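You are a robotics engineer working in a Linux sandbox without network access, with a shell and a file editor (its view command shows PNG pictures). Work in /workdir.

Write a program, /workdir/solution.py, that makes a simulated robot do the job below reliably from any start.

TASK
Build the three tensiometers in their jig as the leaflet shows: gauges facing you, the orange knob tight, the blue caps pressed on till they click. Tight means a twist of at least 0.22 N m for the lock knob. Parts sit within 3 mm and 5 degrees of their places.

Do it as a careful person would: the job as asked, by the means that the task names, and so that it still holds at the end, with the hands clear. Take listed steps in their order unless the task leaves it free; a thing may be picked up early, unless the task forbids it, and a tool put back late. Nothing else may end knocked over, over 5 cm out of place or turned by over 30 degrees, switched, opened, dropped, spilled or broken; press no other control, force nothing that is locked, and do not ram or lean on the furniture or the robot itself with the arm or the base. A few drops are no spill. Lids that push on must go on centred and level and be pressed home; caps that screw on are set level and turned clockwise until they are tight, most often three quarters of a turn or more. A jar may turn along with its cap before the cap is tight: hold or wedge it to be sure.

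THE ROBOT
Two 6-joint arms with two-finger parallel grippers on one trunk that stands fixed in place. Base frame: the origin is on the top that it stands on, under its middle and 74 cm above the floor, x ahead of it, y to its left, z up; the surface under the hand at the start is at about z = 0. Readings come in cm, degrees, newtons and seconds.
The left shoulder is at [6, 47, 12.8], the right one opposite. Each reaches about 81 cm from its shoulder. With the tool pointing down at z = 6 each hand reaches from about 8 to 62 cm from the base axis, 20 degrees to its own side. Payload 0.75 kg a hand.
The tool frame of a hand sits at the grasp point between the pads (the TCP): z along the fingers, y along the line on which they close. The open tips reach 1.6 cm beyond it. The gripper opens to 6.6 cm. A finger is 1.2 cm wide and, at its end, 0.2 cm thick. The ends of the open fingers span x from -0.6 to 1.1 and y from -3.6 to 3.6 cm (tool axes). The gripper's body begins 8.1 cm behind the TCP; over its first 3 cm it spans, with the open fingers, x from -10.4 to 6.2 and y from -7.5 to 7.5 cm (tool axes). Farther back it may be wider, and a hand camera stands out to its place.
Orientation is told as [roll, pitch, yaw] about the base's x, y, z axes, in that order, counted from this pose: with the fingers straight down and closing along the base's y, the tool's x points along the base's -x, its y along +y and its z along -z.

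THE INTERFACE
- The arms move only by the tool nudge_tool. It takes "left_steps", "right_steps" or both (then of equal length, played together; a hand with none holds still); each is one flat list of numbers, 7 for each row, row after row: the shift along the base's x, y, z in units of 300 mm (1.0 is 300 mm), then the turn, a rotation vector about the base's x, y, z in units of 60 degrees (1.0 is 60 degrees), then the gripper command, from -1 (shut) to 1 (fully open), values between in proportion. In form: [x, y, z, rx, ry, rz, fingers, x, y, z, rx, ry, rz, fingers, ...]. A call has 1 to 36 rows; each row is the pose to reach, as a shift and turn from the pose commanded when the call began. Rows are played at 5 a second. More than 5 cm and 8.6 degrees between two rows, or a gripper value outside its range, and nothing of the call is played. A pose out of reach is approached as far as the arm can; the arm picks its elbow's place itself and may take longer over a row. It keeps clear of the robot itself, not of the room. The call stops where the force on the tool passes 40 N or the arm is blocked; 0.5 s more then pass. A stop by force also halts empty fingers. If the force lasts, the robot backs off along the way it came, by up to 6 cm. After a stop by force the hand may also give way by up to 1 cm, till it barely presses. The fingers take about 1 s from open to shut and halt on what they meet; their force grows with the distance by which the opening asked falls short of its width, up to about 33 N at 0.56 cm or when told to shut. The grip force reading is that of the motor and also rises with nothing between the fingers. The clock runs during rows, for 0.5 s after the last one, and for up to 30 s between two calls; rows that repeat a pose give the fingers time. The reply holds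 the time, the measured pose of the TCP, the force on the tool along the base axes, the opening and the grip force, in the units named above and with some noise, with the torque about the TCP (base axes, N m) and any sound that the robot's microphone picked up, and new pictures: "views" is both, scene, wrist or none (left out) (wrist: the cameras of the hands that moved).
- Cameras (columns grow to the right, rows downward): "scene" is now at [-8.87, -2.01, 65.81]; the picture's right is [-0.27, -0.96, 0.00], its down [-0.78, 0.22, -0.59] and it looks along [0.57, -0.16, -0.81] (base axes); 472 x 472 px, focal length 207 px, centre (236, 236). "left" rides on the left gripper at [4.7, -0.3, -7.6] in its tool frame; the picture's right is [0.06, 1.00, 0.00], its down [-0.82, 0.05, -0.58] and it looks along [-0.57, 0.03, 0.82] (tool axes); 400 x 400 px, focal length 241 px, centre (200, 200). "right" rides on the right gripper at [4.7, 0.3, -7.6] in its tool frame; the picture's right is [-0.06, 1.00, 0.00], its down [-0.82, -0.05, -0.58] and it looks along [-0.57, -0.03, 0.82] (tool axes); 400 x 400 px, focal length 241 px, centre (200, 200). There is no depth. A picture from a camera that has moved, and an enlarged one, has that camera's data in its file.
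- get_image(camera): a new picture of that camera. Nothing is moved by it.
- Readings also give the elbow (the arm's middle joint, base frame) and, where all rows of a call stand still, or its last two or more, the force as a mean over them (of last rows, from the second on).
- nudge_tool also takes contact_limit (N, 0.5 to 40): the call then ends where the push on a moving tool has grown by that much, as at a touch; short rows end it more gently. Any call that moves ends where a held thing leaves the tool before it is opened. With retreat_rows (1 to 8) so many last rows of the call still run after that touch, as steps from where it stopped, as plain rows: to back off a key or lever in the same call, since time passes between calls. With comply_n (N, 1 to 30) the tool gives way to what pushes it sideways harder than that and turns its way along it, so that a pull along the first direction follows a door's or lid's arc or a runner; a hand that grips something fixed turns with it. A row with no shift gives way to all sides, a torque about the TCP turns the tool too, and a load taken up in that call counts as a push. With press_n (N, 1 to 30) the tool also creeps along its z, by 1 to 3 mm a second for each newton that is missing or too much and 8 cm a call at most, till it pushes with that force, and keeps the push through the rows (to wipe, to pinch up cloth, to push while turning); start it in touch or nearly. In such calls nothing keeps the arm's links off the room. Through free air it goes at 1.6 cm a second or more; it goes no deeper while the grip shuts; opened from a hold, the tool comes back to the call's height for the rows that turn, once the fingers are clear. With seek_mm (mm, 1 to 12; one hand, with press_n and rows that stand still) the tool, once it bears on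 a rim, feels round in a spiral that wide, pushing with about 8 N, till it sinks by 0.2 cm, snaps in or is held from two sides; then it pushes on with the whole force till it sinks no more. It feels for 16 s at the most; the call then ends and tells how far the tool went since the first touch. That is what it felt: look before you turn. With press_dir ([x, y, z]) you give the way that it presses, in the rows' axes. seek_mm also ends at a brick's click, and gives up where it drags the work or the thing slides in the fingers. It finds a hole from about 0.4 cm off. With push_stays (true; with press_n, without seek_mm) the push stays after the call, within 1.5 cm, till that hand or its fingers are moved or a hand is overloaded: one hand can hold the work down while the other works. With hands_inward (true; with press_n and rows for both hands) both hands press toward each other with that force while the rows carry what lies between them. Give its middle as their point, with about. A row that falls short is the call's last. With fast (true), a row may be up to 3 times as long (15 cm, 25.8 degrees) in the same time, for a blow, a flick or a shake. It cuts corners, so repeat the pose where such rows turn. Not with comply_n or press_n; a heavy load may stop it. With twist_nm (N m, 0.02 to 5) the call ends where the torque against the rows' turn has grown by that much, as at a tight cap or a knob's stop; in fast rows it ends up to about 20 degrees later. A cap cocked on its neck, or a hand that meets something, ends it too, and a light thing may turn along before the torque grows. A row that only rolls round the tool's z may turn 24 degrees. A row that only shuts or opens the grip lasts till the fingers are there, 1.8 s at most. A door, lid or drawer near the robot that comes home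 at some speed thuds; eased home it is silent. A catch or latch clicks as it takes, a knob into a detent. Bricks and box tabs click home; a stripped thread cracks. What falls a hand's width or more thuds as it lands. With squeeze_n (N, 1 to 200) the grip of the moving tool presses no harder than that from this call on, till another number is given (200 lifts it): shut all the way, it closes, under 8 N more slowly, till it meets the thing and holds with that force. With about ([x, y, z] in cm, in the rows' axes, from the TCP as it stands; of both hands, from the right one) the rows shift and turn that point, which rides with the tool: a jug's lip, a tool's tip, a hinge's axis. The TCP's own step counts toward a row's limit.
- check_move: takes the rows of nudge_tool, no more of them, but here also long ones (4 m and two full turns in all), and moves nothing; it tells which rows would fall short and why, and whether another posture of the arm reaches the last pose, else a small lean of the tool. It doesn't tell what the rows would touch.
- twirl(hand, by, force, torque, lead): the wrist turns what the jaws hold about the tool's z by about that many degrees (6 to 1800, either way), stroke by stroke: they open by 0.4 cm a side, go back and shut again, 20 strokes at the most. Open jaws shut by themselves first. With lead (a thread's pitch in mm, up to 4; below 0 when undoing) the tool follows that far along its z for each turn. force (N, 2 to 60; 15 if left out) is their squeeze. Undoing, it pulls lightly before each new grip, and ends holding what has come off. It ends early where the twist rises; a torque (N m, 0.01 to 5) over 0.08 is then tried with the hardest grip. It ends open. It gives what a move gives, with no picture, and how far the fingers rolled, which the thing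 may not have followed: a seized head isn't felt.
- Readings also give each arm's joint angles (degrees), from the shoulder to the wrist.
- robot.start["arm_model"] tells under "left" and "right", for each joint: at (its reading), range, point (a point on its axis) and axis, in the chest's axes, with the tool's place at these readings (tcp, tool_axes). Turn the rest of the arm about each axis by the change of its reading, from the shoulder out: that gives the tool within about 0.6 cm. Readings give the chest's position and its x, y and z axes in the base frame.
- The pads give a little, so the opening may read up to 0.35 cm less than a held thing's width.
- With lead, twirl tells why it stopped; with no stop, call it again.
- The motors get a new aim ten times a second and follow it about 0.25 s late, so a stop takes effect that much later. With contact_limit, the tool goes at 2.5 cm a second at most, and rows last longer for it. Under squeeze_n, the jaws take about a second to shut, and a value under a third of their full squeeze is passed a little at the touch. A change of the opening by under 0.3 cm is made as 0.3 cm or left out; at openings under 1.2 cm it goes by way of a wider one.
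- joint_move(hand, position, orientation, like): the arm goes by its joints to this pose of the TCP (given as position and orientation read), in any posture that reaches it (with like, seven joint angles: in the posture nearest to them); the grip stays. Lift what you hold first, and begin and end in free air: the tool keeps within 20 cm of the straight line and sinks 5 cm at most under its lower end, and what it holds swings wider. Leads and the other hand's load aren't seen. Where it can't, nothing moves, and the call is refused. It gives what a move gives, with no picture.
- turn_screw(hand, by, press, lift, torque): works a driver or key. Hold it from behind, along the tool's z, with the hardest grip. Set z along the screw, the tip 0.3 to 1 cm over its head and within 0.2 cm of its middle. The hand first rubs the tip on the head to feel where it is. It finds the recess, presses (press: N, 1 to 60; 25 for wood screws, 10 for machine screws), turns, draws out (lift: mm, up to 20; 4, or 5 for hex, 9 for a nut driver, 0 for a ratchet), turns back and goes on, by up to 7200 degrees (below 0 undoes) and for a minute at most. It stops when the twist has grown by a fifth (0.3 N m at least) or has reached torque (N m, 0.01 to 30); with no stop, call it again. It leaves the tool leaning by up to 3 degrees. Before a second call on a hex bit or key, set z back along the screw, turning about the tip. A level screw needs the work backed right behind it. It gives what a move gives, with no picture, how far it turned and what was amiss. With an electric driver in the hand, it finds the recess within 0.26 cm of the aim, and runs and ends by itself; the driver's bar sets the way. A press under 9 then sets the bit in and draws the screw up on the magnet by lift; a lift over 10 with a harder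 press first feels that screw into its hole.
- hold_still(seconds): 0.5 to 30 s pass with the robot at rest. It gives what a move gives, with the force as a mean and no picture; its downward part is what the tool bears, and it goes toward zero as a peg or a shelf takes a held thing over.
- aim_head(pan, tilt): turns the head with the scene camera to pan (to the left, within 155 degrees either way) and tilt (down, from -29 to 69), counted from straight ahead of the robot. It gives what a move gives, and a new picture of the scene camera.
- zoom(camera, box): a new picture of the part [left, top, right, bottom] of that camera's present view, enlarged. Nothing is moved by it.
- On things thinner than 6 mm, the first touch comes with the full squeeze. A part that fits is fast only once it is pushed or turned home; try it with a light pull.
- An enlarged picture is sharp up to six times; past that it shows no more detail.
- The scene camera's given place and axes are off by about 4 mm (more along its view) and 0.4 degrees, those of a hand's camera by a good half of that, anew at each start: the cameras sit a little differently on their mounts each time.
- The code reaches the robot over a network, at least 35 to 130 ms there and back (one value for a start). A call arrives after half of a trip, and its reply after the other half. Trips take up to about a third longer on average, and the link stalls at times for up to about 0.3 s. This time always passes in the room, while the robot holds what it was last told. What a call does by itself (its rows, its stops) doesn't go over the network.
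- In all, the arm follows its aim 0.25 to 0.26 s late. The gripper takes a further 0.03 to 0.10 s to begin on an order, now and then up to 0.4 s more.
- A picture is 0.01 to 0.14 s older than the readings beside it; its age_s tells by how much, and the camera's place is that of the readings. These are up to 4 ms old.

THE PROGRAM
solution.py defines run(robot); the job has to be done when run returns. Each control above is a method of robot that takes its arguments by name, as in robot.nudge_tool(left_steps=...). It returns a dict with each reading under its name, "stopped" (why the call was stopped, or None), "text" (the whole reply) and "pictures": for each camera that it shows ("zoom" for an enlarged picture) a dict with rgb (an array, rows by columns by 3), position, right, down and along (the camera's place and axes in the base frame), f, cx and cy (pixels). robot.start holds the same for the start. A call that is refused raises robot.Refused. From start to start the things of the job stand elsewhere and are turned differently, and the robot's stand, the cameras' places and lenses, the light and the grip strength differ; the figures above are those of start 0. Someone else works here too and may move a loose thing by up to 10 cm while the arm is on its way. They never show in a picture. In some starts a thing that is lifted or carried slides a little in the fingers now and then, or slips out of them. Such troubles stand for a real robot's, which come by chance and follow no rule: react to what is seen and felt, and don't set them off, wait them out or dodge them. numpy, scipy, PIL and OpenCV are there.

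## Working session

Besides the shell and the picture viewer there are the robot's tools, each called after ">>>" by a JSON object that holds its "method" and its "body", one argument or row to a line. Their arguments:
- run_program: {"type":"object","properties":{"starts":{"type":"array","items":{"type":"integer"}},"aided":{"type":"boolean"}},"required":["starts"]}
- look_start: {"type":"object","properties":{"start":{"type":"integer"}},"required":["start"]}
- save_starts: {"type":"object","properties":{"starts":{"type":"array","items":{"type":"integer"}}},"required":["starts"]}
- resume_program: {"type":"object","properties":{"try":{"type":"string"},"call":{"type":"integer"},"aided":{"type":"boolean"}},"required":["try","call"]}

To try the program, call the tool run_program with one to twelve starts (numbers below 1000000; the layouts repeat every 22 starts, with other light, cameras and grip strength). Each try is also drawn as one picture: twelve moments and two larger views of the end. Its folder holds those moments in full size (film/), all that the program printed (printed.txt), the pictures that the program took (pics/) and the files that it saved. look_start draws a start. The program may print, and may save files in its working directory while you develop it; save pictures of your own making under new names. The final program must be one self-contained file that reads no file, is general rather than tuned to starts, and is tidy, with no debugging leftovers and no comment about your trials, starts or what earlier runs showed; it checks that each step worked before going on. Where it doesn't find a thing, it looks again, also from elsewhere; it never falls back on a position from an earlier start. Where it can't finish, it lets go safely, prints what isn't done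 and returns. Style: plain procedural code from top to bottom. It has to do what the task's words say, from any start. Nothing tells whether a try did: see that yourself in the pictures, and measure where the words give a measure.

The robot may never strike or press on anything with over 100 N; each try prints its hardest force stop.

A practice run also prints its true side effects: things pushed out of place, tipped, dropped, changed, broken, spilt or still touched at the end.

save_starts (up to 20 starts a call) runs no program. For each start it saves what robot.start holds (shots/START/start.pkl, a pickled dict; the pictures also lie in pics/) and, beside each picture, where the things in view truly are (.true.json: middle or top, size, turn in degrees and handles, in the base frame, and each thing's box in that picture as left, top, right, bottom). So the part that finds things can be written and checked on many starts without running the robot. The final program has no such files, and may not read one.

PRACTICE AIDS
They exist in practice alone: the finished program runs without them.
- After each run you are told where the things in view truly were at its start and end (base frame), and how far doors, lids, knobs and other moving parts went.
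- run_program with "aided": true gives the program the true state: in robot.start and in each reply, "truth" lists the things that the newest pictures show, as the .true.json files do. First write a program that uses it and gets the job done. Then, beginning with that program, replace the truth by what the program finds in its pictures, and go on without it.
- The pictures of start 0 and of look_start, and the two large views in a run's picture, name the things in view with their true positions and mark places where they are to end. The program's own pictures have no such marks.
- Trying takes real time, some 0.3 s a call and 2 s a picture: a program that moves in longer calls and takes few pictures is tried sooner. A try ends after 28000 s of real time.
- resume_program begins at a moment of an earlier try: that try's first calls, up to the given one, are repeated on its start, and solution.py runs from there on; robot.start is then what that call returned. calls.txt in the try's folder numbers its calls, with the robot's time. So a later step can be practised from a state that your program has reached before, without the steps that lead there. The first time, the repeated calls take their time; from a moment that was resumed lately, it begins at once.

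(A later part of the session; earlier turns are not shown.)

```bash
cd /workdir && ls && wc -l src/*.py dbg.py solution.py && cat src/a_base.py src/b_things.py src/c_model.py
```

```text
__pycache__
build.py
core.py
dbg.py
dev.py
ov.py
pics
runs
shots
solution.py
src
start0
tile.py
tmp
vis.py
  182 src/a_base.py
   57 src/b_things.py
  204 src/c_model.py
  209 src/d_see.py
  105 src/e_find.py
  187 src/f_move.py
   96 src/g_plan.py
  167 src/h_job.py
   95 dbg.py
   21 solution.py
 1323 total
"""Builds three tensiometers in their jig.

Lengths are in cm, angles in radians unless a name says otherwise. The program keeps a model of the
things, the arms and the cameras, with one covariance for all of it, and corrects that model by the
edges in each picture. Every part is looked at before it is taken, in the hand, and after it is set.
"""
import cv2
import numpy as np
from scipy.spatial import ConvexHull
from scipy.spatial.transform import Rotation

DEG = np.pi / 180
X, Y, Z = np.eye(3)
HANDS = ('left', 'right')

link = {}     # the robot, its newest reply and the random numbers
world = {}    # name: parent, pose in the parent, shape, and slot in the covariance
arms = {}     # hand: geometry, readings, error terms and the commanded state
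belief = {}   # the covariance, and each camera's colour of the mat


# ---------------------------------------------------------------- frames

def frame(rotvec=(0, 0, 0), at=(0, 0, 0)):
    T = np.eye(4)
    T[:3, :3] = cv2.Rodrigues(np.array(rotvec, float))[0]
    T[:3, 3] = at
    return T


def shift(x=0, y=0, z=0):
    return frame(at=(x, y, z))


def inv(T):
    return np.linalg.inv(T)


def apply(T, points):
    return np.asarray(points, float) @ T[:3, :3].T + T[:3, 3]


def moved(T, step):
    """T after a shift and a turn along its own axes."""
    return T @ frame(step[3:], step[:3])


def difference(A, B):
    """The shift and the turn, along the outer axes, that lead from B to A."""
    return np.r_[A[:3, 3] - B[:3, 3], Rotation.from_matrix(A[:3, :3] @ B[:3, :3].T).as_rotvec()]


def displaced(T, step):
    """T after a shift and a turn along the outer axes."""
    out = frame(step[3:]) @ T
    out[:3, 3] = T[:3, 3] + step[:3]
    return out


def adjoint(T):
    R = T[:3, :3]
    return np.block([[R, np.cross(T[:3, 3], R.T).T], [np.zeros((3, 3)), R]])


def pointing(heading, lean):
    """The tool pointing down, then leant toward a heading; its camera lies on the low side."""
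    return frame(Z * heading) @ frame(Y * (np.pi - lean))


def tilt_of(T):
    return np.arccos(np.clip(T[2, 2], -1, 1))


def yaw_of(T):
    return np.arctan2(T[1, 0], T[0, 0])


def norm(v):
    return np.linalg.norm(v, axis=-1)


# ---------------------------------------------------------------- shapes

def rod(radius, low, high, base=np.eye(4), bore=0, rings=None, sides=True, colour=None):
    """A cylinder or tube along z; rings are the (radius, z) of the circles that show on it."""
    rings = [(radius, low), (radius, high)] if rings is None else rings
    return dict(base=base, radius=radius, span=(low, high), bore=bore, rings=rings, sides=sides, colour=colour)


def hull(corners, lines=(), colour=None):
    """A convex solid; lines are the pairs of corners between which an edge shows."""
    corners = np.array(corners, float)
    planes = np.unique(ConvexHull(corners).equations.round(6), axis=0)
    return dict(corners=corners, planes=planes, lines=lines, colour=colour)


def block(low, high, colour=None):
    corners = [(x, y, z) for x in (low[0], high[0]) for y in (low[1], high[1]) for z in (low[2], high[2])]
    lines = [(i, i + bit) for bit in (1, 2, 4) for i in range(8) if not i & bit]
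    return hull(corners, lines if colour else (), colour)


def circle(radius, z, count):
    angle = np.arange(count) * 2 * np.pi / count
    return np.c_[radius * np.cos(angle), radius * np.sin(angle), np.full(count, z)]


def outline(shape, eye, spacing):
    """Points on the edges and contours that an eye could see, and the edges' directions there."""
    points, directions = [np.zeros((0, 3))], [np.zeros((0, 3))]
    for solid in shape:
        if 'planes' in solid:
            lines = [solid['corners'][list(pair)] for pair in solid['lines']]
        else:
            base, radius, lines = solid['base'], solid['radius'], []
            for ring, z in solid['rings']:
                around = circle(ring, z, max(10, int(2 * np.pi * ring / spacing)))
                points.append(apply(base, around))
                directions.append(np.cross(Z, around) / ring @ base[:3, :3].T)
            x, y, _ = apply(inv(base), eye)
            for side in (-1, 1) if solid['sides'] else ():
                angle = np.arctan2(y, x) + side * np.arccos(min(1, radius / np.hypot(x, y)))
                lines.append(apply(base, [(radius * np.cos(angle), radius * np.sin(angle), z) for z in solid['span']]))
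        for a, b in lines:
            count = max(2, int(norm(b - a) / spacing))
            points.append(a + np.outer((np.arange(count) + 0.5) / count, b - a))
            directions.append(np.tile((b - a) / norm(b - a), (count, 1)))
    return np.vstack(points), np.vstack(directions)


def hides(shape, eye, points, margin):
    """Which of the points the shape, grown by a margin, hides from the eye."""
    hidden = np.zeros(len(points), bool)
    for solid in shape:
        if 'planes' in solid:
            normals, offsets = solid['planes'][:, :3], solid['planes'][:, 3] - margin
            rate = (points - eye) @ normals.T + 1e-9
            crossing = -(normals @ eye + offsets) / rate
            hidden |= np.where(rate < 0, crossing, 0).max(1).clip(0) < np.where(rate > 0, crossing, 1).min(1).clip(None, 1)
            continue
        back = inv(solid['base'])
        start = apply(back, eye)
        ray = apply(back, points) - start + 1e-9
        square = ray[:, 0] ** 2 + ray[:, 1] ** 2
        nearest = -(ray[:, :2] @ start[:2]) / square
        outer, inner = (np.sqrt((nearest ** 2 - (start[:2] @ start[:2] - radius ** 2) / square).clip(0))
                        for radius in (solid['radius'] + margin, max(0, solid['bore'] - margin)))
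        ends = (np.add(solid['span'], (-margin, margin))[:, None] - start[2]) / ray[:, 2]
        enter = np.maximum(ends.min(0), nearest - outer).clip(0)
        leave = np.minimum(ends.max(0), nearest + outer).clip(None, 1)
        hidden |= (enter < leave) & ((solid['bore'] == 0) | (enter < nearest - inner) | (leave > nearest + inner))
    return hidden


def distance_to(shape, points):
    """About how far each point lies outside the shape."""
    out = np.full(len(points), np.inf)
    for solid in shape:
        if 'planes' in solid:
            far = (points @ solid['planes'][:, :3].T + solid['planes'][:, 3]).max(1)
        else:
            own = apply(inv(solid['base']), points)
            beside = norm(own[:, :2]) - solid['radius']
            beyond = np.maximum(solid['span'][0] - own[:, 2], own[:, 2] - solid['span'][1])
            far = np.where((beside > 0) & (beyond > 0), np.hypot(beside, beyond), np.maximum(beside, beyond))
        out = np.minimum(out, far)
    return out


def skin(shape, spacing):
    """Points spread over the surface of a shape."""
    points = []
    for solid in shape:
        if 'planes' in solid:
            for a, b, c in solid['corners'][ConvexHull(solid['corners']).simplices]:
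                count = 1 + int(max(norm(b - a), norm(c - a), norm(c - b)) / spacing)
                points += [[a + ((b - a) * i + (c - a) * j) / count] for i in range(count + 1) for j in range(count + 1 - i)]
        else:
            for z in np.linspace(*solid['span'], 2 + int(np.ptp(solid['span']) / spacing)):
                points.append(apply(solid['base'], circle(solid['radius'], z, 6 + int(6 * solid['radius'] / spacing))))
    points = np.vstack(points)
    return points[np.unique((points * 2 / spacing).round(), axis=0, return_index=True)[1]]


# ---------------------------------------------------------------- the things of the job
# Each has its origin in the middle of its underside, its front toward -x and its length along y.

STATIONS = {'red': 7.5, 'yellow': 0, 'green': -7.5}
SHAFT_LENGTH = {'red': 7.5, 'yellow': 9.5, 'green': 11.5}
PLATE_TOP, POST_TOP, POST_Y, BOARD_TOP, BAR_THICKNESS = 1.6, 10.5, 13.5, 1.58, 1.2

JIG = [block((-4.43, -15.43, 0), (4.43, 15.43, 1.54), 'grey')]
JIG += [rod(1.9, 1.54, 4.57, shift(y=y), 1.35, [(1.9, 1.54), (1.9, 4.57), (1.35, 4.57), (1.15, 4.37)]) for y in STATIONS.values()]
JIG += [rod(0.895, 1.54, 10.48, shift(y=y)) for y in (POST_Y, -POST_Y)]
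JIG += [rod(0.29, 10.48, top - 0.15, shift(y=y), rings=[(0.2, top)]) for y, top in ((POST_Y, 12.25), (-POST_Y, 13.04))]

SHAFT_BOARD = [block((-7.46, -9.45, 0), (7.46, 9.45, 1.53), 'wood')]
SHAFT_BOARD += [rod(1.8, 1.53, 3.59, shift(-4.2, y), 1.3, [(1.8, 1.53), (1.8, 3.59), (1.3, 3.59)]) for y in (6.2, 0, -6.2)]
GAUGE_BOARD = [block((-3.96, -10.45, 0), (3.96, 10.45, 1.52), 'wood')]

BAR = [block((-2, -15, 0), (2, 15, BAR_THICKNESS), 'dark')]
BAR += [rod(radius, BAR_THICKNESS, BAR_THICKNESS, shift(y=y), rings=[(radius, BAR_THICKNESS)], sides=False)
        for y, radius in ((POST_Y, 0.365), (7.5, 1.205), (0, 1.205), (-7.5, 1.205), (-POST_Y, 0.365))]

TIP = [rod(1.1, 0.6, 4.2, rings=()), rod(1.1, 4.2, 5.0, colour='black'),
       rod(0.75, 5.0, 6.35, rings=[(0.6, 6.5), (0.75, 6.35)], colour='black')]
HEAD = [rod(1.5, 0, 4.42, colour='white'), rod(0.79, 4.42, 5.42),
        rod(1.87, 2.09, 3.45, frame(-Y * np.pi / 2, (0, 0, 2.67)), rings=[(1.87, 2.09), (1.78, 3.51)])]
KNOB = [rod(1.43, 0.75, 2.02, rings=[(1.43, 0.75), (1.43, 2.02), (0.32, 2.18)], colour='orange'), rod(0.8, 0, 0.75, rings=[(0.8, 0)])]
CAP = [rod(1.2, 0, 1.61, rings=[(1.2, 0), (1.2, 1.61), (1.02, 1.78)], colour='blue')]


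def shaft_shape(colour):
    top = SHAFT_LENGTH[colour]
    return [rod(1.1, 0, top - 0.15, rings=[(1.1, 0), (1.1, top - 0.15), (0.775, top)], colour=colour)]


def finger_shape(opening, side):
    """One finger in the tool's frame; only the edges at its end are tracked."""
    blade = [(0.86, 0.0, 1.72), (-0.17, 0.0, 1.69), (-2.74, 0.715, -5.36), (2.08, 0.47, -3.98), (1.79, 2.746, -3.57), (-2.4, 2.6, -5.36)]
    root = [(x, y, z) for y in (0.55, 2.7) for x, z in ((2.08, -3.98), (2.7, -4.6), (2.8, -5.4), (2.2, -8.1), (-2.0, -8.1), (-2.7, -5.5))]
    return [hull([(x, side * (y + opening / 2), z) for x, y, z in corners], lines)
            for corners, lines in ((blade, ((0, 1), (1, 2), (0, 4))), (root, ()))]


PALM = [block((-2.6, -7.5, -11.1), (3.5, 7.5, -8.1)), block((-2.6, -3, -20), (2.6, 3, -11.1)),
        block((-10.4, -2.3, -15), (-2.6, 2.3, -9))]
HAND_CAMERA = [block((3.2, -1.5, -10), (6.2, 1.5, -7))]
ARM_FOOT = [rod(10.2, -12.8, -12, rings=(), sides=False), rod(6.6, -12, -5, rings=(), sides=False),
            rod(4.5, -5, 2.5, rings=(), sides=False)]
MAST = [rod(4, 0, 2, rings=(), sides=False), rod(2.3, 0, 45, frame(-Y * 14 * DEG), rings=(), sides=False)]

# Bounds on brightness, red against blue and green against both, as logarithms relative to the mat.
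COLOURS = {'red': ((-2.5, 1.0, -1.5), (0.6, 4, -0.15)), 'yellow': ((-1.5, 1.0, 0.25), (1.2, 4, 1.5)),
           'green': ((-2, -0.3, 0.25), (0.6, 0.8, 1.5)), 'blue': ((-2, -3, -0.35), (0.8, -0.3, 0.25)),
           'orange': ((-1.3, 1.1, -0.15), (1, 4, 0.3)), 'wood': ((-1, 0.6, -0.12), (0.6, 1.3, 0.18)),
           'grey': ((-0.6, 0.15, -0.1), (0.8, 0.6, 0.15)), 'dark': ((-1.3, 0.1, -0.12), (-0.25, 0.55, 0.1)),
           'white': ((-0.7, 0.15, -0.1), (1.3, 0.95, 0.2)), 'black': ((-4, -0.4, -0.4), (-0.8, 1.2, 0.4)),
           'paper': ((0.25, 0.15, -0.1), (1.5, 0.7, 0.15))}


# ---------------------------------------------------------------- the arms
# Joints: waist, upper arm from the vertical, elbow, forearm roll, wrist pitch, wrist roll.

JOINT_AXES = (Z, Y, Y, Z, Y, Z)
JOINT_LOW = np.array([-75.5, -88, 0, -172, 8, -172]) * DEG
JOINT_HIGH = np.array([75.5, 80, 164, 172, 123, 172]) * DEG
LINK_MASS = np.array([0, 0.8, 0.75, 0, 0.95, 0])


def chain(hand, joints):
    """The frames of the six joints and of the tool."""
    T, frames = shift(*arms[hand]['shoulder']), []
    for axis, angle, length in zip(JOINT_AXES, joints, arms[hand]['lengths']):
        frames.append(T @ frame(axis * angle))
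        T = frames[-1] @ shift(z=length)
    return frames + [T]


def joints_for(hand, T):
    """The joints that bring the tool to T with the wrist bent forward; the elbow is 0 if out of reach."""
    _, upper, fore, _, last, _ = arms[hand]['lengths']
    x, y, z = T[:3, 3] - last * T[:3, 2] - arms[hand]['shoulder']
    elbow = np.arccos(np.clip((x * x + y * y + z * z - upper ** 2 - fore ** 2) / (2 * upper * fore), -1, 1))
    waist = np.arctan2(y, x)
    shoulder = np.arctan2(np.hypot(x, y), z) - np.arctan2(fore * np.sin(elbow), upper + fore * np.cos(elbow))
    M = (frame(Z * waist) @ frame(Y * (shoulder + elbow))).T @ T
    return np.array([waist, shoulder, elbow, np.arctan2(M[1, 2], M[0, 2]), tilt_of(M), np.arctan2(M[2, 1], -M[2, 0])])


def twists(frames):
    """How a turn of each joint moves the tool's frame, about the origin."""
    axes = np.array([T[:3, :3] @ axis for T, axis in zip(frames, JOINT_AXES)])
    return np.c_[np.cross([T[:3, 3] for T in frames[:6]], axes), axes].T


def weight_torques(hand, joints):
    """The torque of the arm's own weight on each joint, in N m."""
    frames = chain(hand, joints)
    centres = np.array([(a[:3, 3] + b[:3, 3]) / 2 for a, b in zip(frames, frames[1:])])
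    centres[4] = apply(frames[6], (-1, 0, -11))
    loads = np.c_[np.outer(LINK_MASS, -Z), np.cross(centres, -Z) * LINK_MASS[:, None]] * 0.098
    return np.einsum('ij,ji->i', np.cumsum(loads[::-1], 0)[::-1], twists(frames))


def tool_at(hand, joints):
    """Where the tool truly is when the joints read so."""
    return chain(hand, joints + arms[hand]['offsets'])[6] @ world[hand]['local']


def joints_to_read(hand, T):
    """What the joints will read when the tool truly is at T."""
    return joints_for(hand, T @ inv(world[hand]['local'])) - arms[hand]['offsets']


# ---------------------------------------------------------------- the model

def spread(across, up, tilt_deg, turn_deg):
    return np.array([across, across, up, tilt_deg * DEG, tilt_deg * DEG, turn_deg * DEG])


PLAY = spread(0.035, 0.035, 0.1, 0.1)


def new_slot(deviations):
    size = len(belief['covariance'])
    belief['covariance'] = np.pad(belief['covariance'], (0, len(deviations)))
    belief['covariance'][size:, size:] = np.diag(np.square(deviations))
    return slice(size, size + len(deviations))


def put(name, parent, local, deviations, shape=None):
    """Enters a thing in the model, or sets it anew, forgetting what was known of its place."""
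    if name not in world:
        world[name] = dict(slot=new_slot(deviations), shape=shape or [])
    world[name].update(parent=parent, local=local)
    slot, covariance = world[name]['slot'], belief['covariance']
    covariance[slot, :] = covariance[:, slot] = 0
    covariance[slot, slot] = np.diag(np.square(deviations))


def loosen(name, deviations, axes=None):
    """Takes in that a thing may have moved against its parent, along its own axes or about the pose given."""
    A, slot = np.eye(6) if axes is None else adjoint(inv(pose(name)) @ axes), world[name]['slot']
    belief['covariance'][slot, slot] += A @ np.diag(np.square(deviations)) @ A.T


def attach(name, parent):
    """Hands a thing over to another parent, where it is."""
    T, carry = pose(name), np.eye(len(belief['covariance']))
    carry[world[name]['slot']] = inv(adjoint(T)) @ (sensitivity(name) - sensitivity(parent))
    belief['covariance'] = carry @ belief['covariance'] @ carry.T
    world[name].update(parent=parent, local=inv(pose(parent)) @ T)


def pose(name):
    if name is None:
        return np.eye(4)
    if name in HANDS:
        return tool_at(name, arms[name]['joints'])
    return pose(world[name]['parent']) @ world[name]['local']


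def sensitivity(name):
    """How the errors of the model move a thing, as twists about the origin."""
    if name is None:
        return np.zeros((6, len(belief['covariance'])))
    J = sensitivity(world[name]['parent'])
    J[:, world[name]['slot']] = adjoint(pose(name))
    if name in HANDS:
        J[:, arms[name]['slot']] = twists(chain(name, arms[name]['joints'] + arms[name]['offsets']))
    return J


def correct(errors):
    for node in world.values():
        node['local'] = moved(node['local'], errors[node['slot']])
    for arm in arms.values():
        arm['offsets'] = arm['offsets'] + errors[arm['slot']]


def riders(name):
    """A thing and all that rides on it."""
    return [name] + [rider for child, node in world.items() if node['parent'] == name for rider in riders(child)]


def hand_shape(opening):
    return finger_shape(opening, -1) + finger_shape(opening, 1) + PALM


def arm_shape(hand, joints):
    frames, lengths = chain(hand, joints), arms[hand]['lengths']
    return [rod(3, 0, lengths[1] + 2, frames[1] @ frame(-Y * 11 * DEG)), rod(3.8, -7, lengths[2] + 3, frames[2])]


def note_pose(hand, T):
    """Takes in a reading of the tool's pose; what the joints' offsets don't explain fades as the arm moves on."""
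    arm = arms[hand]
    joints = arm['coarse joints'].copy()
    for _ in range(2):
        frames = chain(hand, joints)
        J = inv(adjoint(frames[6])) @ twists(frames)
        J, miss = J * (scale := spread(1, 1, 500, 500))[:, None], difference(inv(frames[6]) @ T, np.eye(4)) * scale
        joints += np.linalg.solve(J.T @ J + 0.01 * np.eye(6), J.T @ miss)
    keep = np.exp(-norm(joints - arm['joints']) / (60 * DEG))
    arm['joints'] = joints
    world[hand]['local'] = moved(np.eye(4), keep * difference(world[hand]['local'], np.eye(4)))
    slot = world[hand]['slot']
    belief['covariance'][slot, :] *= keep
    belief['covariance'][:, slot] *= keep
    loosen(hand, PLAY * np.sqrt(1 - keep ** 2))


def tool_reading(reply, hand):
    R = Rotation.from_euler('xyz', reply[hand + '_orientation'], degrees=True)
    return frame(R.as_rotvec(), reply[hand + '_position']) @ pointing(0, 0)


def joint_reading(reply, hand):
    side = -1 if hand == 'left' else 1
    return np.delete(reply[hand + '_joint angles'], 2) * DEG * (side, 1, 1, side, 1, side)


def camera_reading(picture):
    R = Rotation.from_matrix(np.c_[picture['right'], picture['down'], picture['along']])
    return frame(R.as_rotvec(), picture['position'])


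def note(reply):
    """Takes in the readings of a reply."""
    link['reply'] = reply
    for hand, arm in arms.items():
        arm['coarse joints'] = joint_reading(reply, hand) + arm['zero']
        note_pose(hand, tool_reading(reply, hand))
        if reply[hand + '_finger_gap'] != arm.get('opening'):
            arm['opening'] = reply[hand + '_finger_gap']
            world[hand]['shape'] = hand_shape(arm['opening'])
    return reply


def begin(robot):
    """Sets up the model of the robot from its first readings."""
    start = robot.start
    for table in (link, world, arms, belief):
        table.clear()
    link.update(robot=robot, pictures=start['pictures'], random=np.random.default_rng(0))
    belief.update(covariance=np.zeros((0, 0)), mat={})
    for hand in HANDS:
        model = start['arm_model'][hand]
        shoulder, elbow, wrist = np.array(model['point'])[[1, 3, 5]]
        arm = arms[hand] = dict(shoulder=start['chest position'] + shoulder @ start['chest axes'],
                                lengths=(0, norm(elbow - shoulder), norm(wrist - elbow), 0, norm(model['tcp'] - wrist), 0),
                                slot=new_slot(np.array([1.5, 0.5, 0.5, 4, 3, 3]) * DEG),
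                                offsets=np.zeros(6), trim=np.zeros(6), way=np.zeros(6), grip=1.0)
        arm['joints'] = joints_for(hand, tool_reading(start, hand))
        arm['zero'] = arm['joints'] - joint_reading(start, hand)
        arm['aim'] = command_for(hand, arm['joints'])
        arm['mount'] = inv(tool_reading(start, hand)) @ camera_reading(start['pictures'][hand])
        put(hand, None, np.eye(4), PLAY)
        put(hand + ' camera', hand, arm['mount'], spread(0.2, 0.35, 0.2, 0.2))
        put(hand + ' foot', None, shift(*arm['shoulder']), np.zeros(6), ARM_FOOT)
    put('mast', None, np.eye(4), np.zeros(6), MAST)
    note(start)
```

```bash
cd /workdir && cat src/d_see.py src/e_find.py
```

```text
# ---------------------------------------------------------------- seeing

def view_of(camera, picture):
    if camera in HANDS:
        note_pose(camera, camera_reading(picture) @ inv(arms[camera]['mount']))
    rgb = picture['rgb'].astype(np.float32)
    return dict(camera=camera + ' camera', f=picture['f'], centre=np.array([picture['cx'], picture['cy']]) - 0.5,
                size=len(rgb), maps={}, smooth=cv2.GaussianBlur(rgb, (0, 0), 0.7),
                light=cv2.GaussianBlur((rgb / 255) ** 2.2, (0, 0), 0.7))


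def project(view, points):
    """The pixels of points that are given in the camera's frame."""
    return view['f'] * points[..., :2] / np.maximum(points[..., 2:], 1e-3) + view['centre']


def sample(image, pixels):
    index = np.clip(pixels + 0.5, 0, len(image) - 1).astype(int)
    return image[index[..., 1], index[..., 0]]


def colour_features(view):
    if 'features' not in view:
        red, green, blue = np.moveaxis(np.log(view['smooth'] + 5), 2, 0)
        view['features'] = np.dstack([(red + green + blue) / 3, red - blue, green - (red + blue) / 2])
    return view['features']


def colour_mask(view, colour):
    if colour not in view['maps']:
        features = colour_features(view) - belief['mat'][view['camera']]
        view['maps'][colour] = ((features > COLOURS[colour][0]) & (features < COLOURS[colour][1])).all(2)
    return view['maps'][colour]


def edge_maps(view, blur):
    """For twelve directions, how much of an edge runs across that direction near each pixel."""
    if 'sharp' not in view['maps']:
        image, maps = np.log(view['smooth'] + 25), []
        right, down = cv2.Sobel(image, cv2.CV_32F, 1, 0) / 8, cv2.Sobel(image, cv2.CV_32F, 0, 1) / 8
        rr, rd, dd = (right * right).sum(2), (right * down).sum(2), (down * down).sum(2)
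        for angle in np.arange(12) * np.pi / 12:
            c, s = float(np.cos(angle)), float(np.sin(angle))
            across = (c * c * rr + 2 * c * s * rd + s * s * dd).clip(0)
            maps.append(((np.sqrt(across) - 1.5 * np.sqrt((rr + dd - across).clip(0)) - 0.01) / 0.05).clip(0, 1))
        view['maps']['sharp'] = maps
    if blur not in view['maps']:
        view['maps'][blur] = np.array([cv2.GaussianBlur(one, (0, 0), blur) for one in view['maps']['sharp']])
    return view['maps'][blur]


def nearest_edges(view, pixels, normals, reach):
    """How far along each normal the best edge lies, in pixels, and how clear it is (0 to 1)."""
    steps = np.arange(-2 * reach - 2, 2 * reach + 3) / 2
    along = normals[:, ::-1] * (-1, 1)
    profile = 0
    for aside in (-1.5, 0, 1.5):
        grid = ((pixels + aside * along)[:, None] + steps[:, None] * normals[:, None]).astype(np.float32)
        profile = profile + cv2.remap(view['light'], grid, None, cv2.INTER_CUBIC, borderMode=cv2.BORDER_REPLICATE) / 3
    level = profile.mean(1, keepdims=True).clip(1e-4) ** (1 / 2.2)
    slope = norm((profile[:, 2:] - profile[:, :-2]) / (2.2 * (level + 0.02) ** 1.2)) / (level.mean(2) + 0.1)
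    before, middle, after = slope[:, :-2], slope[:, 1:-1], slope[:, 2:]
    peaks = (middle >= before) & (middle > after) & (middle > 0.035)
    best = np.arange(len(pixels)), (peaks * np.sqrt(middle) * np.exp(-(steps[2:-2] / (0.8 * reach)) ** 2)).argmax(1)
    offsets = steps[2:-2][best[1]] + 0.25 * (before - after)[best] / np.minimum((before - 2 * middle + after)[best], -1e-6)
    return offsets * peaks[best], (middle[best] / 0.12).clip(0, 1) * peaks[best]


def in_sight(view, points, but=()):
    """Which points lie in the picture with nothing of the model, but the things named, before them."""
    C = pose(view['camera'])
    own = apply(inv(C), points)
    pixels = project(view, own)
    seen = (own[:, 2] > 1) & (pixels.min(1) > 4) & (pixels.max(1) < view['size'] - 5) & (points[:, 2] > -0.3)
    for hand in HANDS:
        seen[seen] = ~hides(arm_shape(hand, arms[hand]['joints']), C[:3, 3], points[seen], 0)
    for name, node in world.items():
        if name not in but and node['shape'] and seen.any():
            back, shape, margin = inv(pose(name)), node['shape'], -0.03
            if name in HANDS:
                shape, margin = (shape, 0.08) if view['camera'] == name + ' camera' else (shape + HAND_CAMERA, 0.4)
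            seen[seen] = ~hides(shape, apply(back, C[:3, 3]), apply(back, points[seen]), margin)
    return seen


def visible_edges(view, name, T, group=False):
    """Points and directions of the edges that the view would show of a thing at T, in the thing's frame."""
    eye = apply(inv(T), pose(view['camera'])[:3, 3])
    parts = [(world[rider]['shape'], inv(pose(name)) @ pose(rider)) for rider in (riders(name) if group else [name])]
    edges = [(outline(shape, apply(inv(at), eye), 4 * max(norm(eye), 8) / view['f']), at) for shape, at in parts]
    points = np.vstack([apply(at, points) for (points, _), at in edges])
    directions = np.vstack([directions @ at[:3, :3].T for (_, directions), at in edges])
    seen = in_sight(view, apply(T, points), riders(name))
    for rider in riders(name):
        back = inv(pose(rider)) @ pose(name)
        seen[seen] = ~hides(world[rider]['shape'], apply(back, eye), apply(back, points[seen]), -0.03)
    return points[seen], directions[seen]


def edge_geometry(view, T, points, directions):
    """The edges' pixels and normals, and how a step of the thing moves them along these normals."""
    M = inv(pose(view['camera'])) @ T
    own = apply(M, points)
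    pixels = project(view, own)
    along = project(view, apply(M, points + 0.01 * directions)) - pixels
    normals = along[:, ::-1] * (1, -1) / (norm(along)[:, None] + 1e-12)
    gradient = np.c_[normals, -(normals * own[:, :2]).sum(1) / own[:, 2]] * view['f'] / own[:, 2:] @ M[:3, :3]
    return pixels, normals, np.c_[gradient, np.cross(points, gradient)]


def colour_probes(view, name, T):
    """Points inside a thing's coloured solids that nothing else hides, and the mask of that colour."""
    solids = [solid for solid in world[name]['shape'] if solid['colour']]
    for solid in solids:
        if 'probes' not in solid:
            surface = skin([solid], 1.0 if 'radius' in solid else 2.5)
            solid['probes'] = 0.7 * surface + 0.3 * surface.mean(0)
    points = np.vstack([solid['probes'] for solid in solids])
    return points[in_sight(view, apply(T, points), [name])], colour_mask(view, solids[0]['colour'])


def search(view, name, T, covariance):
    """Tries many poses near T and gives the step to the one that agrees best with the picture."""
    points, directions = visible_edges(view, name, T, group=name not in HANDS)
    if len(points) < 8:
        return np.zeros(6)
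    points, directions = points[::1 + len(points) // 200], directions[::1 + len(points) // 200]
    _, normals, J = edge_geometry(view, T, points, directions)
    effect = J.T @ J / len(J)
    doubt = np.sqrt(np.trace(effect @ covariance))
    if doubt < 1.5:
        return np.zeros(6)
    bins = np.round(np.arctan2(normals[:, 1], normals[:, 0]) * 12 / np.pi).astype(int) % 12
    weights = (np.bincount(bins // 2)[bins // 2] + 8.0) ** -0.5
    probes, mask = colour_probes(view, name, T) if name not in HANDS else (np.zeros((0, 3)), None)
    M, random = inv(pose(view['camera'])) @ T, link['random']
    precision = inv(covariance)
    steps = random.normal(size=(2500 if doubt > 4 else 600, 6)) @ np.linalg.cholesky(covariance).T * 1.2
    for blur in [blur for blur in (8, 4, 2) if blur < doubt / 1.5] + [1.2]:
        R = M[:3, :3] @ Rotation.from_rotvec(steps[:, 3:]).as_matrix()
        pixels = project(view, np.vstack([points, probes]) @ R.transpose(0, 2, 1) + apply(M, steps[:, :3])[:, None])
        index = np.clip(pixels[:, :len(points)] + 0.5, 0, view['size'] - 1).astype(int)
        scores = edge_maps(view, blur)[bins, index[..., 1], index[..., 0]] @ weights
        scores *= np.exp(-0.008 * ((steps @ precision) * steps).sum(1))
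        if len(probes):
            scores *= 0.3 + sample(mask, pixels[:, len(points):]).mean(1)
        best = steps[np.argsort(-scores)[:30]]
        scatter = np.linalg.cholesky(inv(effect / blur ** 2 + 4 * precision))
        steps = np.vstack([best, np.repeat(best, 30, 0) + 0.7 * random.normal(size=(900, 6)) @ scatter.T])
    return best[0]


def match(view, name, T, covariance):
    """Fits a thing near T to the picture. Gives the step, what the edges tell of it, and how well it fits."""
    step = search(view, name, T, covariance)
    points, directions = visible_edges(view, name, moved(T, step))
    if len(points) < 12:
        return None
    for reach in (5, 4, 3, 2, 2):
        pixels, normals, J = edge_geometry(view, moved(T, step), points, directions)
        J[:, :3] = J[:, :3] @ frame(step[3:])[:3, :3].T
        offsets, clarity = nearest_edges(view, pixels, normals, reach)
        weights = clarity / (1 + (offsets / (0.35 * reach)) ** 2) / (0.4 * reach) ** 2
        information, pull = J.T @ (J * weights[:, None]), J.T @ (weights * (offsets + J @ step))
        step = covariance @ np.linalg.solve(np.eye(6) + information @ covariance, pull)
    colour = 1.0
    if name not in HANDS:
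        probes, mask = colour_probes(view, name, moved(T, step))
        if len(probes):
            colour = sample(mask, project(view, apply(inv(pose(view['camera'])) @ moved(T, step), probes))).mean()
    return dict(step=step, information=information, pull=pull, count=len(points), colour=colour,
                fit=np.mean(np.sqrt(clarity) * np.exp(-(offsets / 1.2) ** 2)))


def agrees(found):
    return found['fit'] > 0.4 and found['colour'] > 0.3


def track(view, name, within=None):
    """Corrects the model by a thing's edges. True if it shows, False if it is not there, None if it is hidden."""
    T, covariance = pose(name), belief['covariance']
    J = inv(adjoint(T)) @ (sensitivity(name) - sensitivity(view['camera']))
    ray = np.r_[apply(inv(T), pose(view['camera'])[:3, 3]), 0, 0, 0]
    flaws = np.diag(spread(0.012, 0.012, 0.12, 0.12) ** 2) + np.outer(ray, ray) * 0.002 ** 2
    expected = J @ covariance @ J.T + flaws
    found = match(view, name, T, expected if within is None else within)
    if found is None or not agrees(found):
        return found and False
    gain = covariance @ J.T @ inv(np.eye(6) + found['information'] @ expected)
    correct(gain @ found['pull'])
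    covariance = covariance - gain @ found['information'] @ J @ covariance
    belief['covariance'] = (covariance + covariance.T) / 2
    return True


def snap(camera, points=None):
    """A picture from a camera, enlarged to hold these points if any are given."""
    first = link['pictures'][camera]
    size = len(first['rgb'])
    box = np.array([0, 0, size, size])
    if points is not None:
        lens = dict(f=first['f'], centre=np.array([first['cx'], first['cy']]))
        pixels = project(lens, apply(inv(pose(camera + ' camera')), points)).clip(0, size)
        half = np.clip(np.ptp(pixels, axis=0).max() / 2 + 6, size / 10, size / 2)
        middle = np.clip((pixels.min(0) + pixels.max(0)) / 2, half, size - half)
        box = np.r_[middle - half, middle + half]
    return view_of(camera, link['robot'].zoom(camera=camera, box=[int(edge) for edge in box])['pictures']['zoom'])


# ---------------------------------------------------------------- finding things

UPRIGHT = np.eye(4)
ON_PEG = spread(0.04, 0.01, 0.6, 0)
LOST = shift(z=-200)


def is_known(name):
    return pose(name)[2, 3] > -50


def learn_mat(view):
    """Notes the mat's colour as this camera shows it."""
    points = np.mgrid[8:46:1.5, -66:40:1.5, 0:1].reshape(3, -1).T
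    points = points[in_sight(view, points)]
    pixels = project(view, apply(inv(pose(view['camera'])), points))
    belief['mat'][view['camera']] = np.median(sample(colour_features(view), pixels), 0)


def patches(view, colour, height):
    """The middles and areas of the patches of a colour, taken to lie at this height over the table."""
    mask = cv2.morphologyEx(colour_mask(view, colour).astype(np.uint8), cv2.MORPH_OPEN, np.ones((3, 3)))
    count, labels = cv2.connectedComponents(cv2.dilate(mask, np.ones((3, 3))))
    C = pose(view['camera'])
    rays = np.c_[(np.c_[columns, rows] - view['centre']) / view['f'], np.ones(len(rows))] @ C[:3, :3].T
    depths = (C[2, 3] - height) / (-rays[:, 2]).clip(0.05)
    points, areas = C[:3, 3] + rays * depths[:, None], (depths / view['f']) ** 2 / (-rays[:, 2]).clip(0.05)
    near = (np.abs(points[:, 0] - 23) < 31) & (np.abs(points[:, 1] + 12) < 66)
    members = [near & (labels[rows, columns] == label) for label in range(1, count)]
    return [(np.average(points[member], 0, areas[member]), areas[member].sum()) for member in members if member.any()]


def find(name, views, rests=(UPRIGHT,)):
    """Searches the views for a thing that rests on the table in one of these ways, and enters it in the model."""
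    solids = [solid for solid in world[name]['shape'] if solid['colour']]
    body, whole = skin(solids, 0.7), skin(world[name]['shape'], 0.7)
    sizes = np.sort(np.ptp(body, axis=0))
    others = [pose(other)[:3, 3] for other, node in world.items() if other != name and node['shape'] is world[name]['shape']]
    deviations = spread(0.3 + 0.06 * sizes[2], 0.15, 0.6, 12)
    best, best_score = LOST, 0
    for view, rest in ((view, rest) for view in views for rest in rests):
        rest = shift(z=-apply(rest, whole)[:, 2].min()) @ rest
        middle = apply(rest, body.mean(0))
        own = np.kron(np.eye(2), rest[:3, :3])
        symmetric = len(world[name]['shape']) < 3 and abs(rest[2, 2]) > 0.99
        for centre, area in patches(view, solids[0]['colour'], middle[2]):
            if not 0.2 * sizes[0] * sizes[1] + 0.1 * sizes[1] * sizes[2] < area < 3 * sizes[1] * sizes[2]:
                continue
            for yaw in np.arange(*((1,) if symmetric else (-2, 4) if name in ('jig', 'bar') else (12,))) * 30 * DEG:
                T = frame(Z * yaw, centre) @ shift(*-middle) @ rest
                world[name].update(parent=None, local=T)
                found = match(view, name, T, own.T @ np.diag(deviations ** 2) @ own)
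                if found is None or found['fit'] < 0.6 or not agrees(found):
                    continue
                T = world[name]['local'] = moved(T, found['step'])
                score = found['fit'] * found['colour'] * group_fit(view, name) * np.sqrt(found['count'] * norm(T[:3, 3] - pose(view['camera'])[:3, 3]) / view['f'])
                if score > best_score and all(norm(T[:3, 3] - other) > 1.5 for other in others):
                    best, best_score, best_view, best_rest = T, score, view, rest
    if best_score:
        yaw = Rotation.from_matrix(best[:3, :3] @ best_rest[:3, :3].T).as_euler('xyz')[2]
        best = frame(Z * yaw, best[:3, 3] * (1, 1, 0)) @ shift(z=best_rest[2, 3]) @ frame(difference(best_rest, np.eye(4))[3:])
        put(name, None, best, np.zeros(6))
        loosen_on_table(name, 4, 15)
        if track(best_view, name, np.diag(spread(0.2, 0.2, 1, 1) ** 2)):
            return True
    put(name, None, LOST, np.zeros(6))
    return False


def group_fit(view, name):
    """The share of the edges of a thing and its riders that the picture bears out."""
    pixels, normals, _ = edge_geometry(view, pose(name), *visible_edges(view, name, pose(name), group=True))
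    return np.mean(nearest_edges(view, pixels, normals, 2)[1]) if len(pixels) else 0


def loosen_on_table(name, across, turn_deg):
    """Takes in that a thing may have slid and turned on the table."""
    loosen(name, spread(across, 0.01, 0.05, turn_deg), shift(*pose(name)[:3, 3]))


def list_things():
    """Enters all things in the model, as yet unfound; the parts ride on their boards."""
    for name, shape in (('jig', JIG), ('shaft board', SHAFT_BOARD), ('gauge board', GAUGE_BOARD), ('bar', BAR), ('knob', KNOB)):
        put(name, None, LOST, np.zeros(6), shape)
    for index, colour in enumerate(('green', 'red', 'yellow')):
        put(f'tip {index}', 'shaft board', shift(-4.2, 6.2 * (1 - index), BOARD_TOP), spread(0.08, 0.03, 2, 0), TIP)
        put(f'{colour} shaft', 'shaft board', shift(4.2, 6.2 * (1 - index), BOARD_TOP), ON_PEG, shaft_shape(colour))
        put(f'head {index}', 'gauge board', shift(1.2, 7 * (1 - index), BOARD_TOP), ON_PEG + spread(0, 0, 0, 12), HEAD)
        put(f'cap {index}', None, LOST, np.zeros(6), CAP)


def mark_leaflet(view):
    """Enters the leaflet's stand as an obstacle that leans back from where its white foot begins."""
    points = np.mgrid[36:75:0.5, -90:50:1.0, 0:1].reshape(3, -1).T
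    points = points[in_sight(view, points)]
    white = cv2.morphologyEx(colour_mask(view, 'paper').astype(np.uint8), cv2.MORPH_OPEN, np.ones((5, 5)))
    points = points[sample(white, project(view, apply(inv(pose(view['camera'])), points))) > 0]
    if len(points) > 100:
        foot = np.percentile(points[:, 0], 0.5)
        left = np.percentile(points[points[:, 0] < foot + 6, 1], 99) + 2
        corners = [(x, y, z) for y in (0, -48) for x, z in ((0, 0), (20, 0), (9, 28), (14, 28))]
        put('leaflet', None, shift(foot, left), np.zeros(6), [hull(corners)])
```

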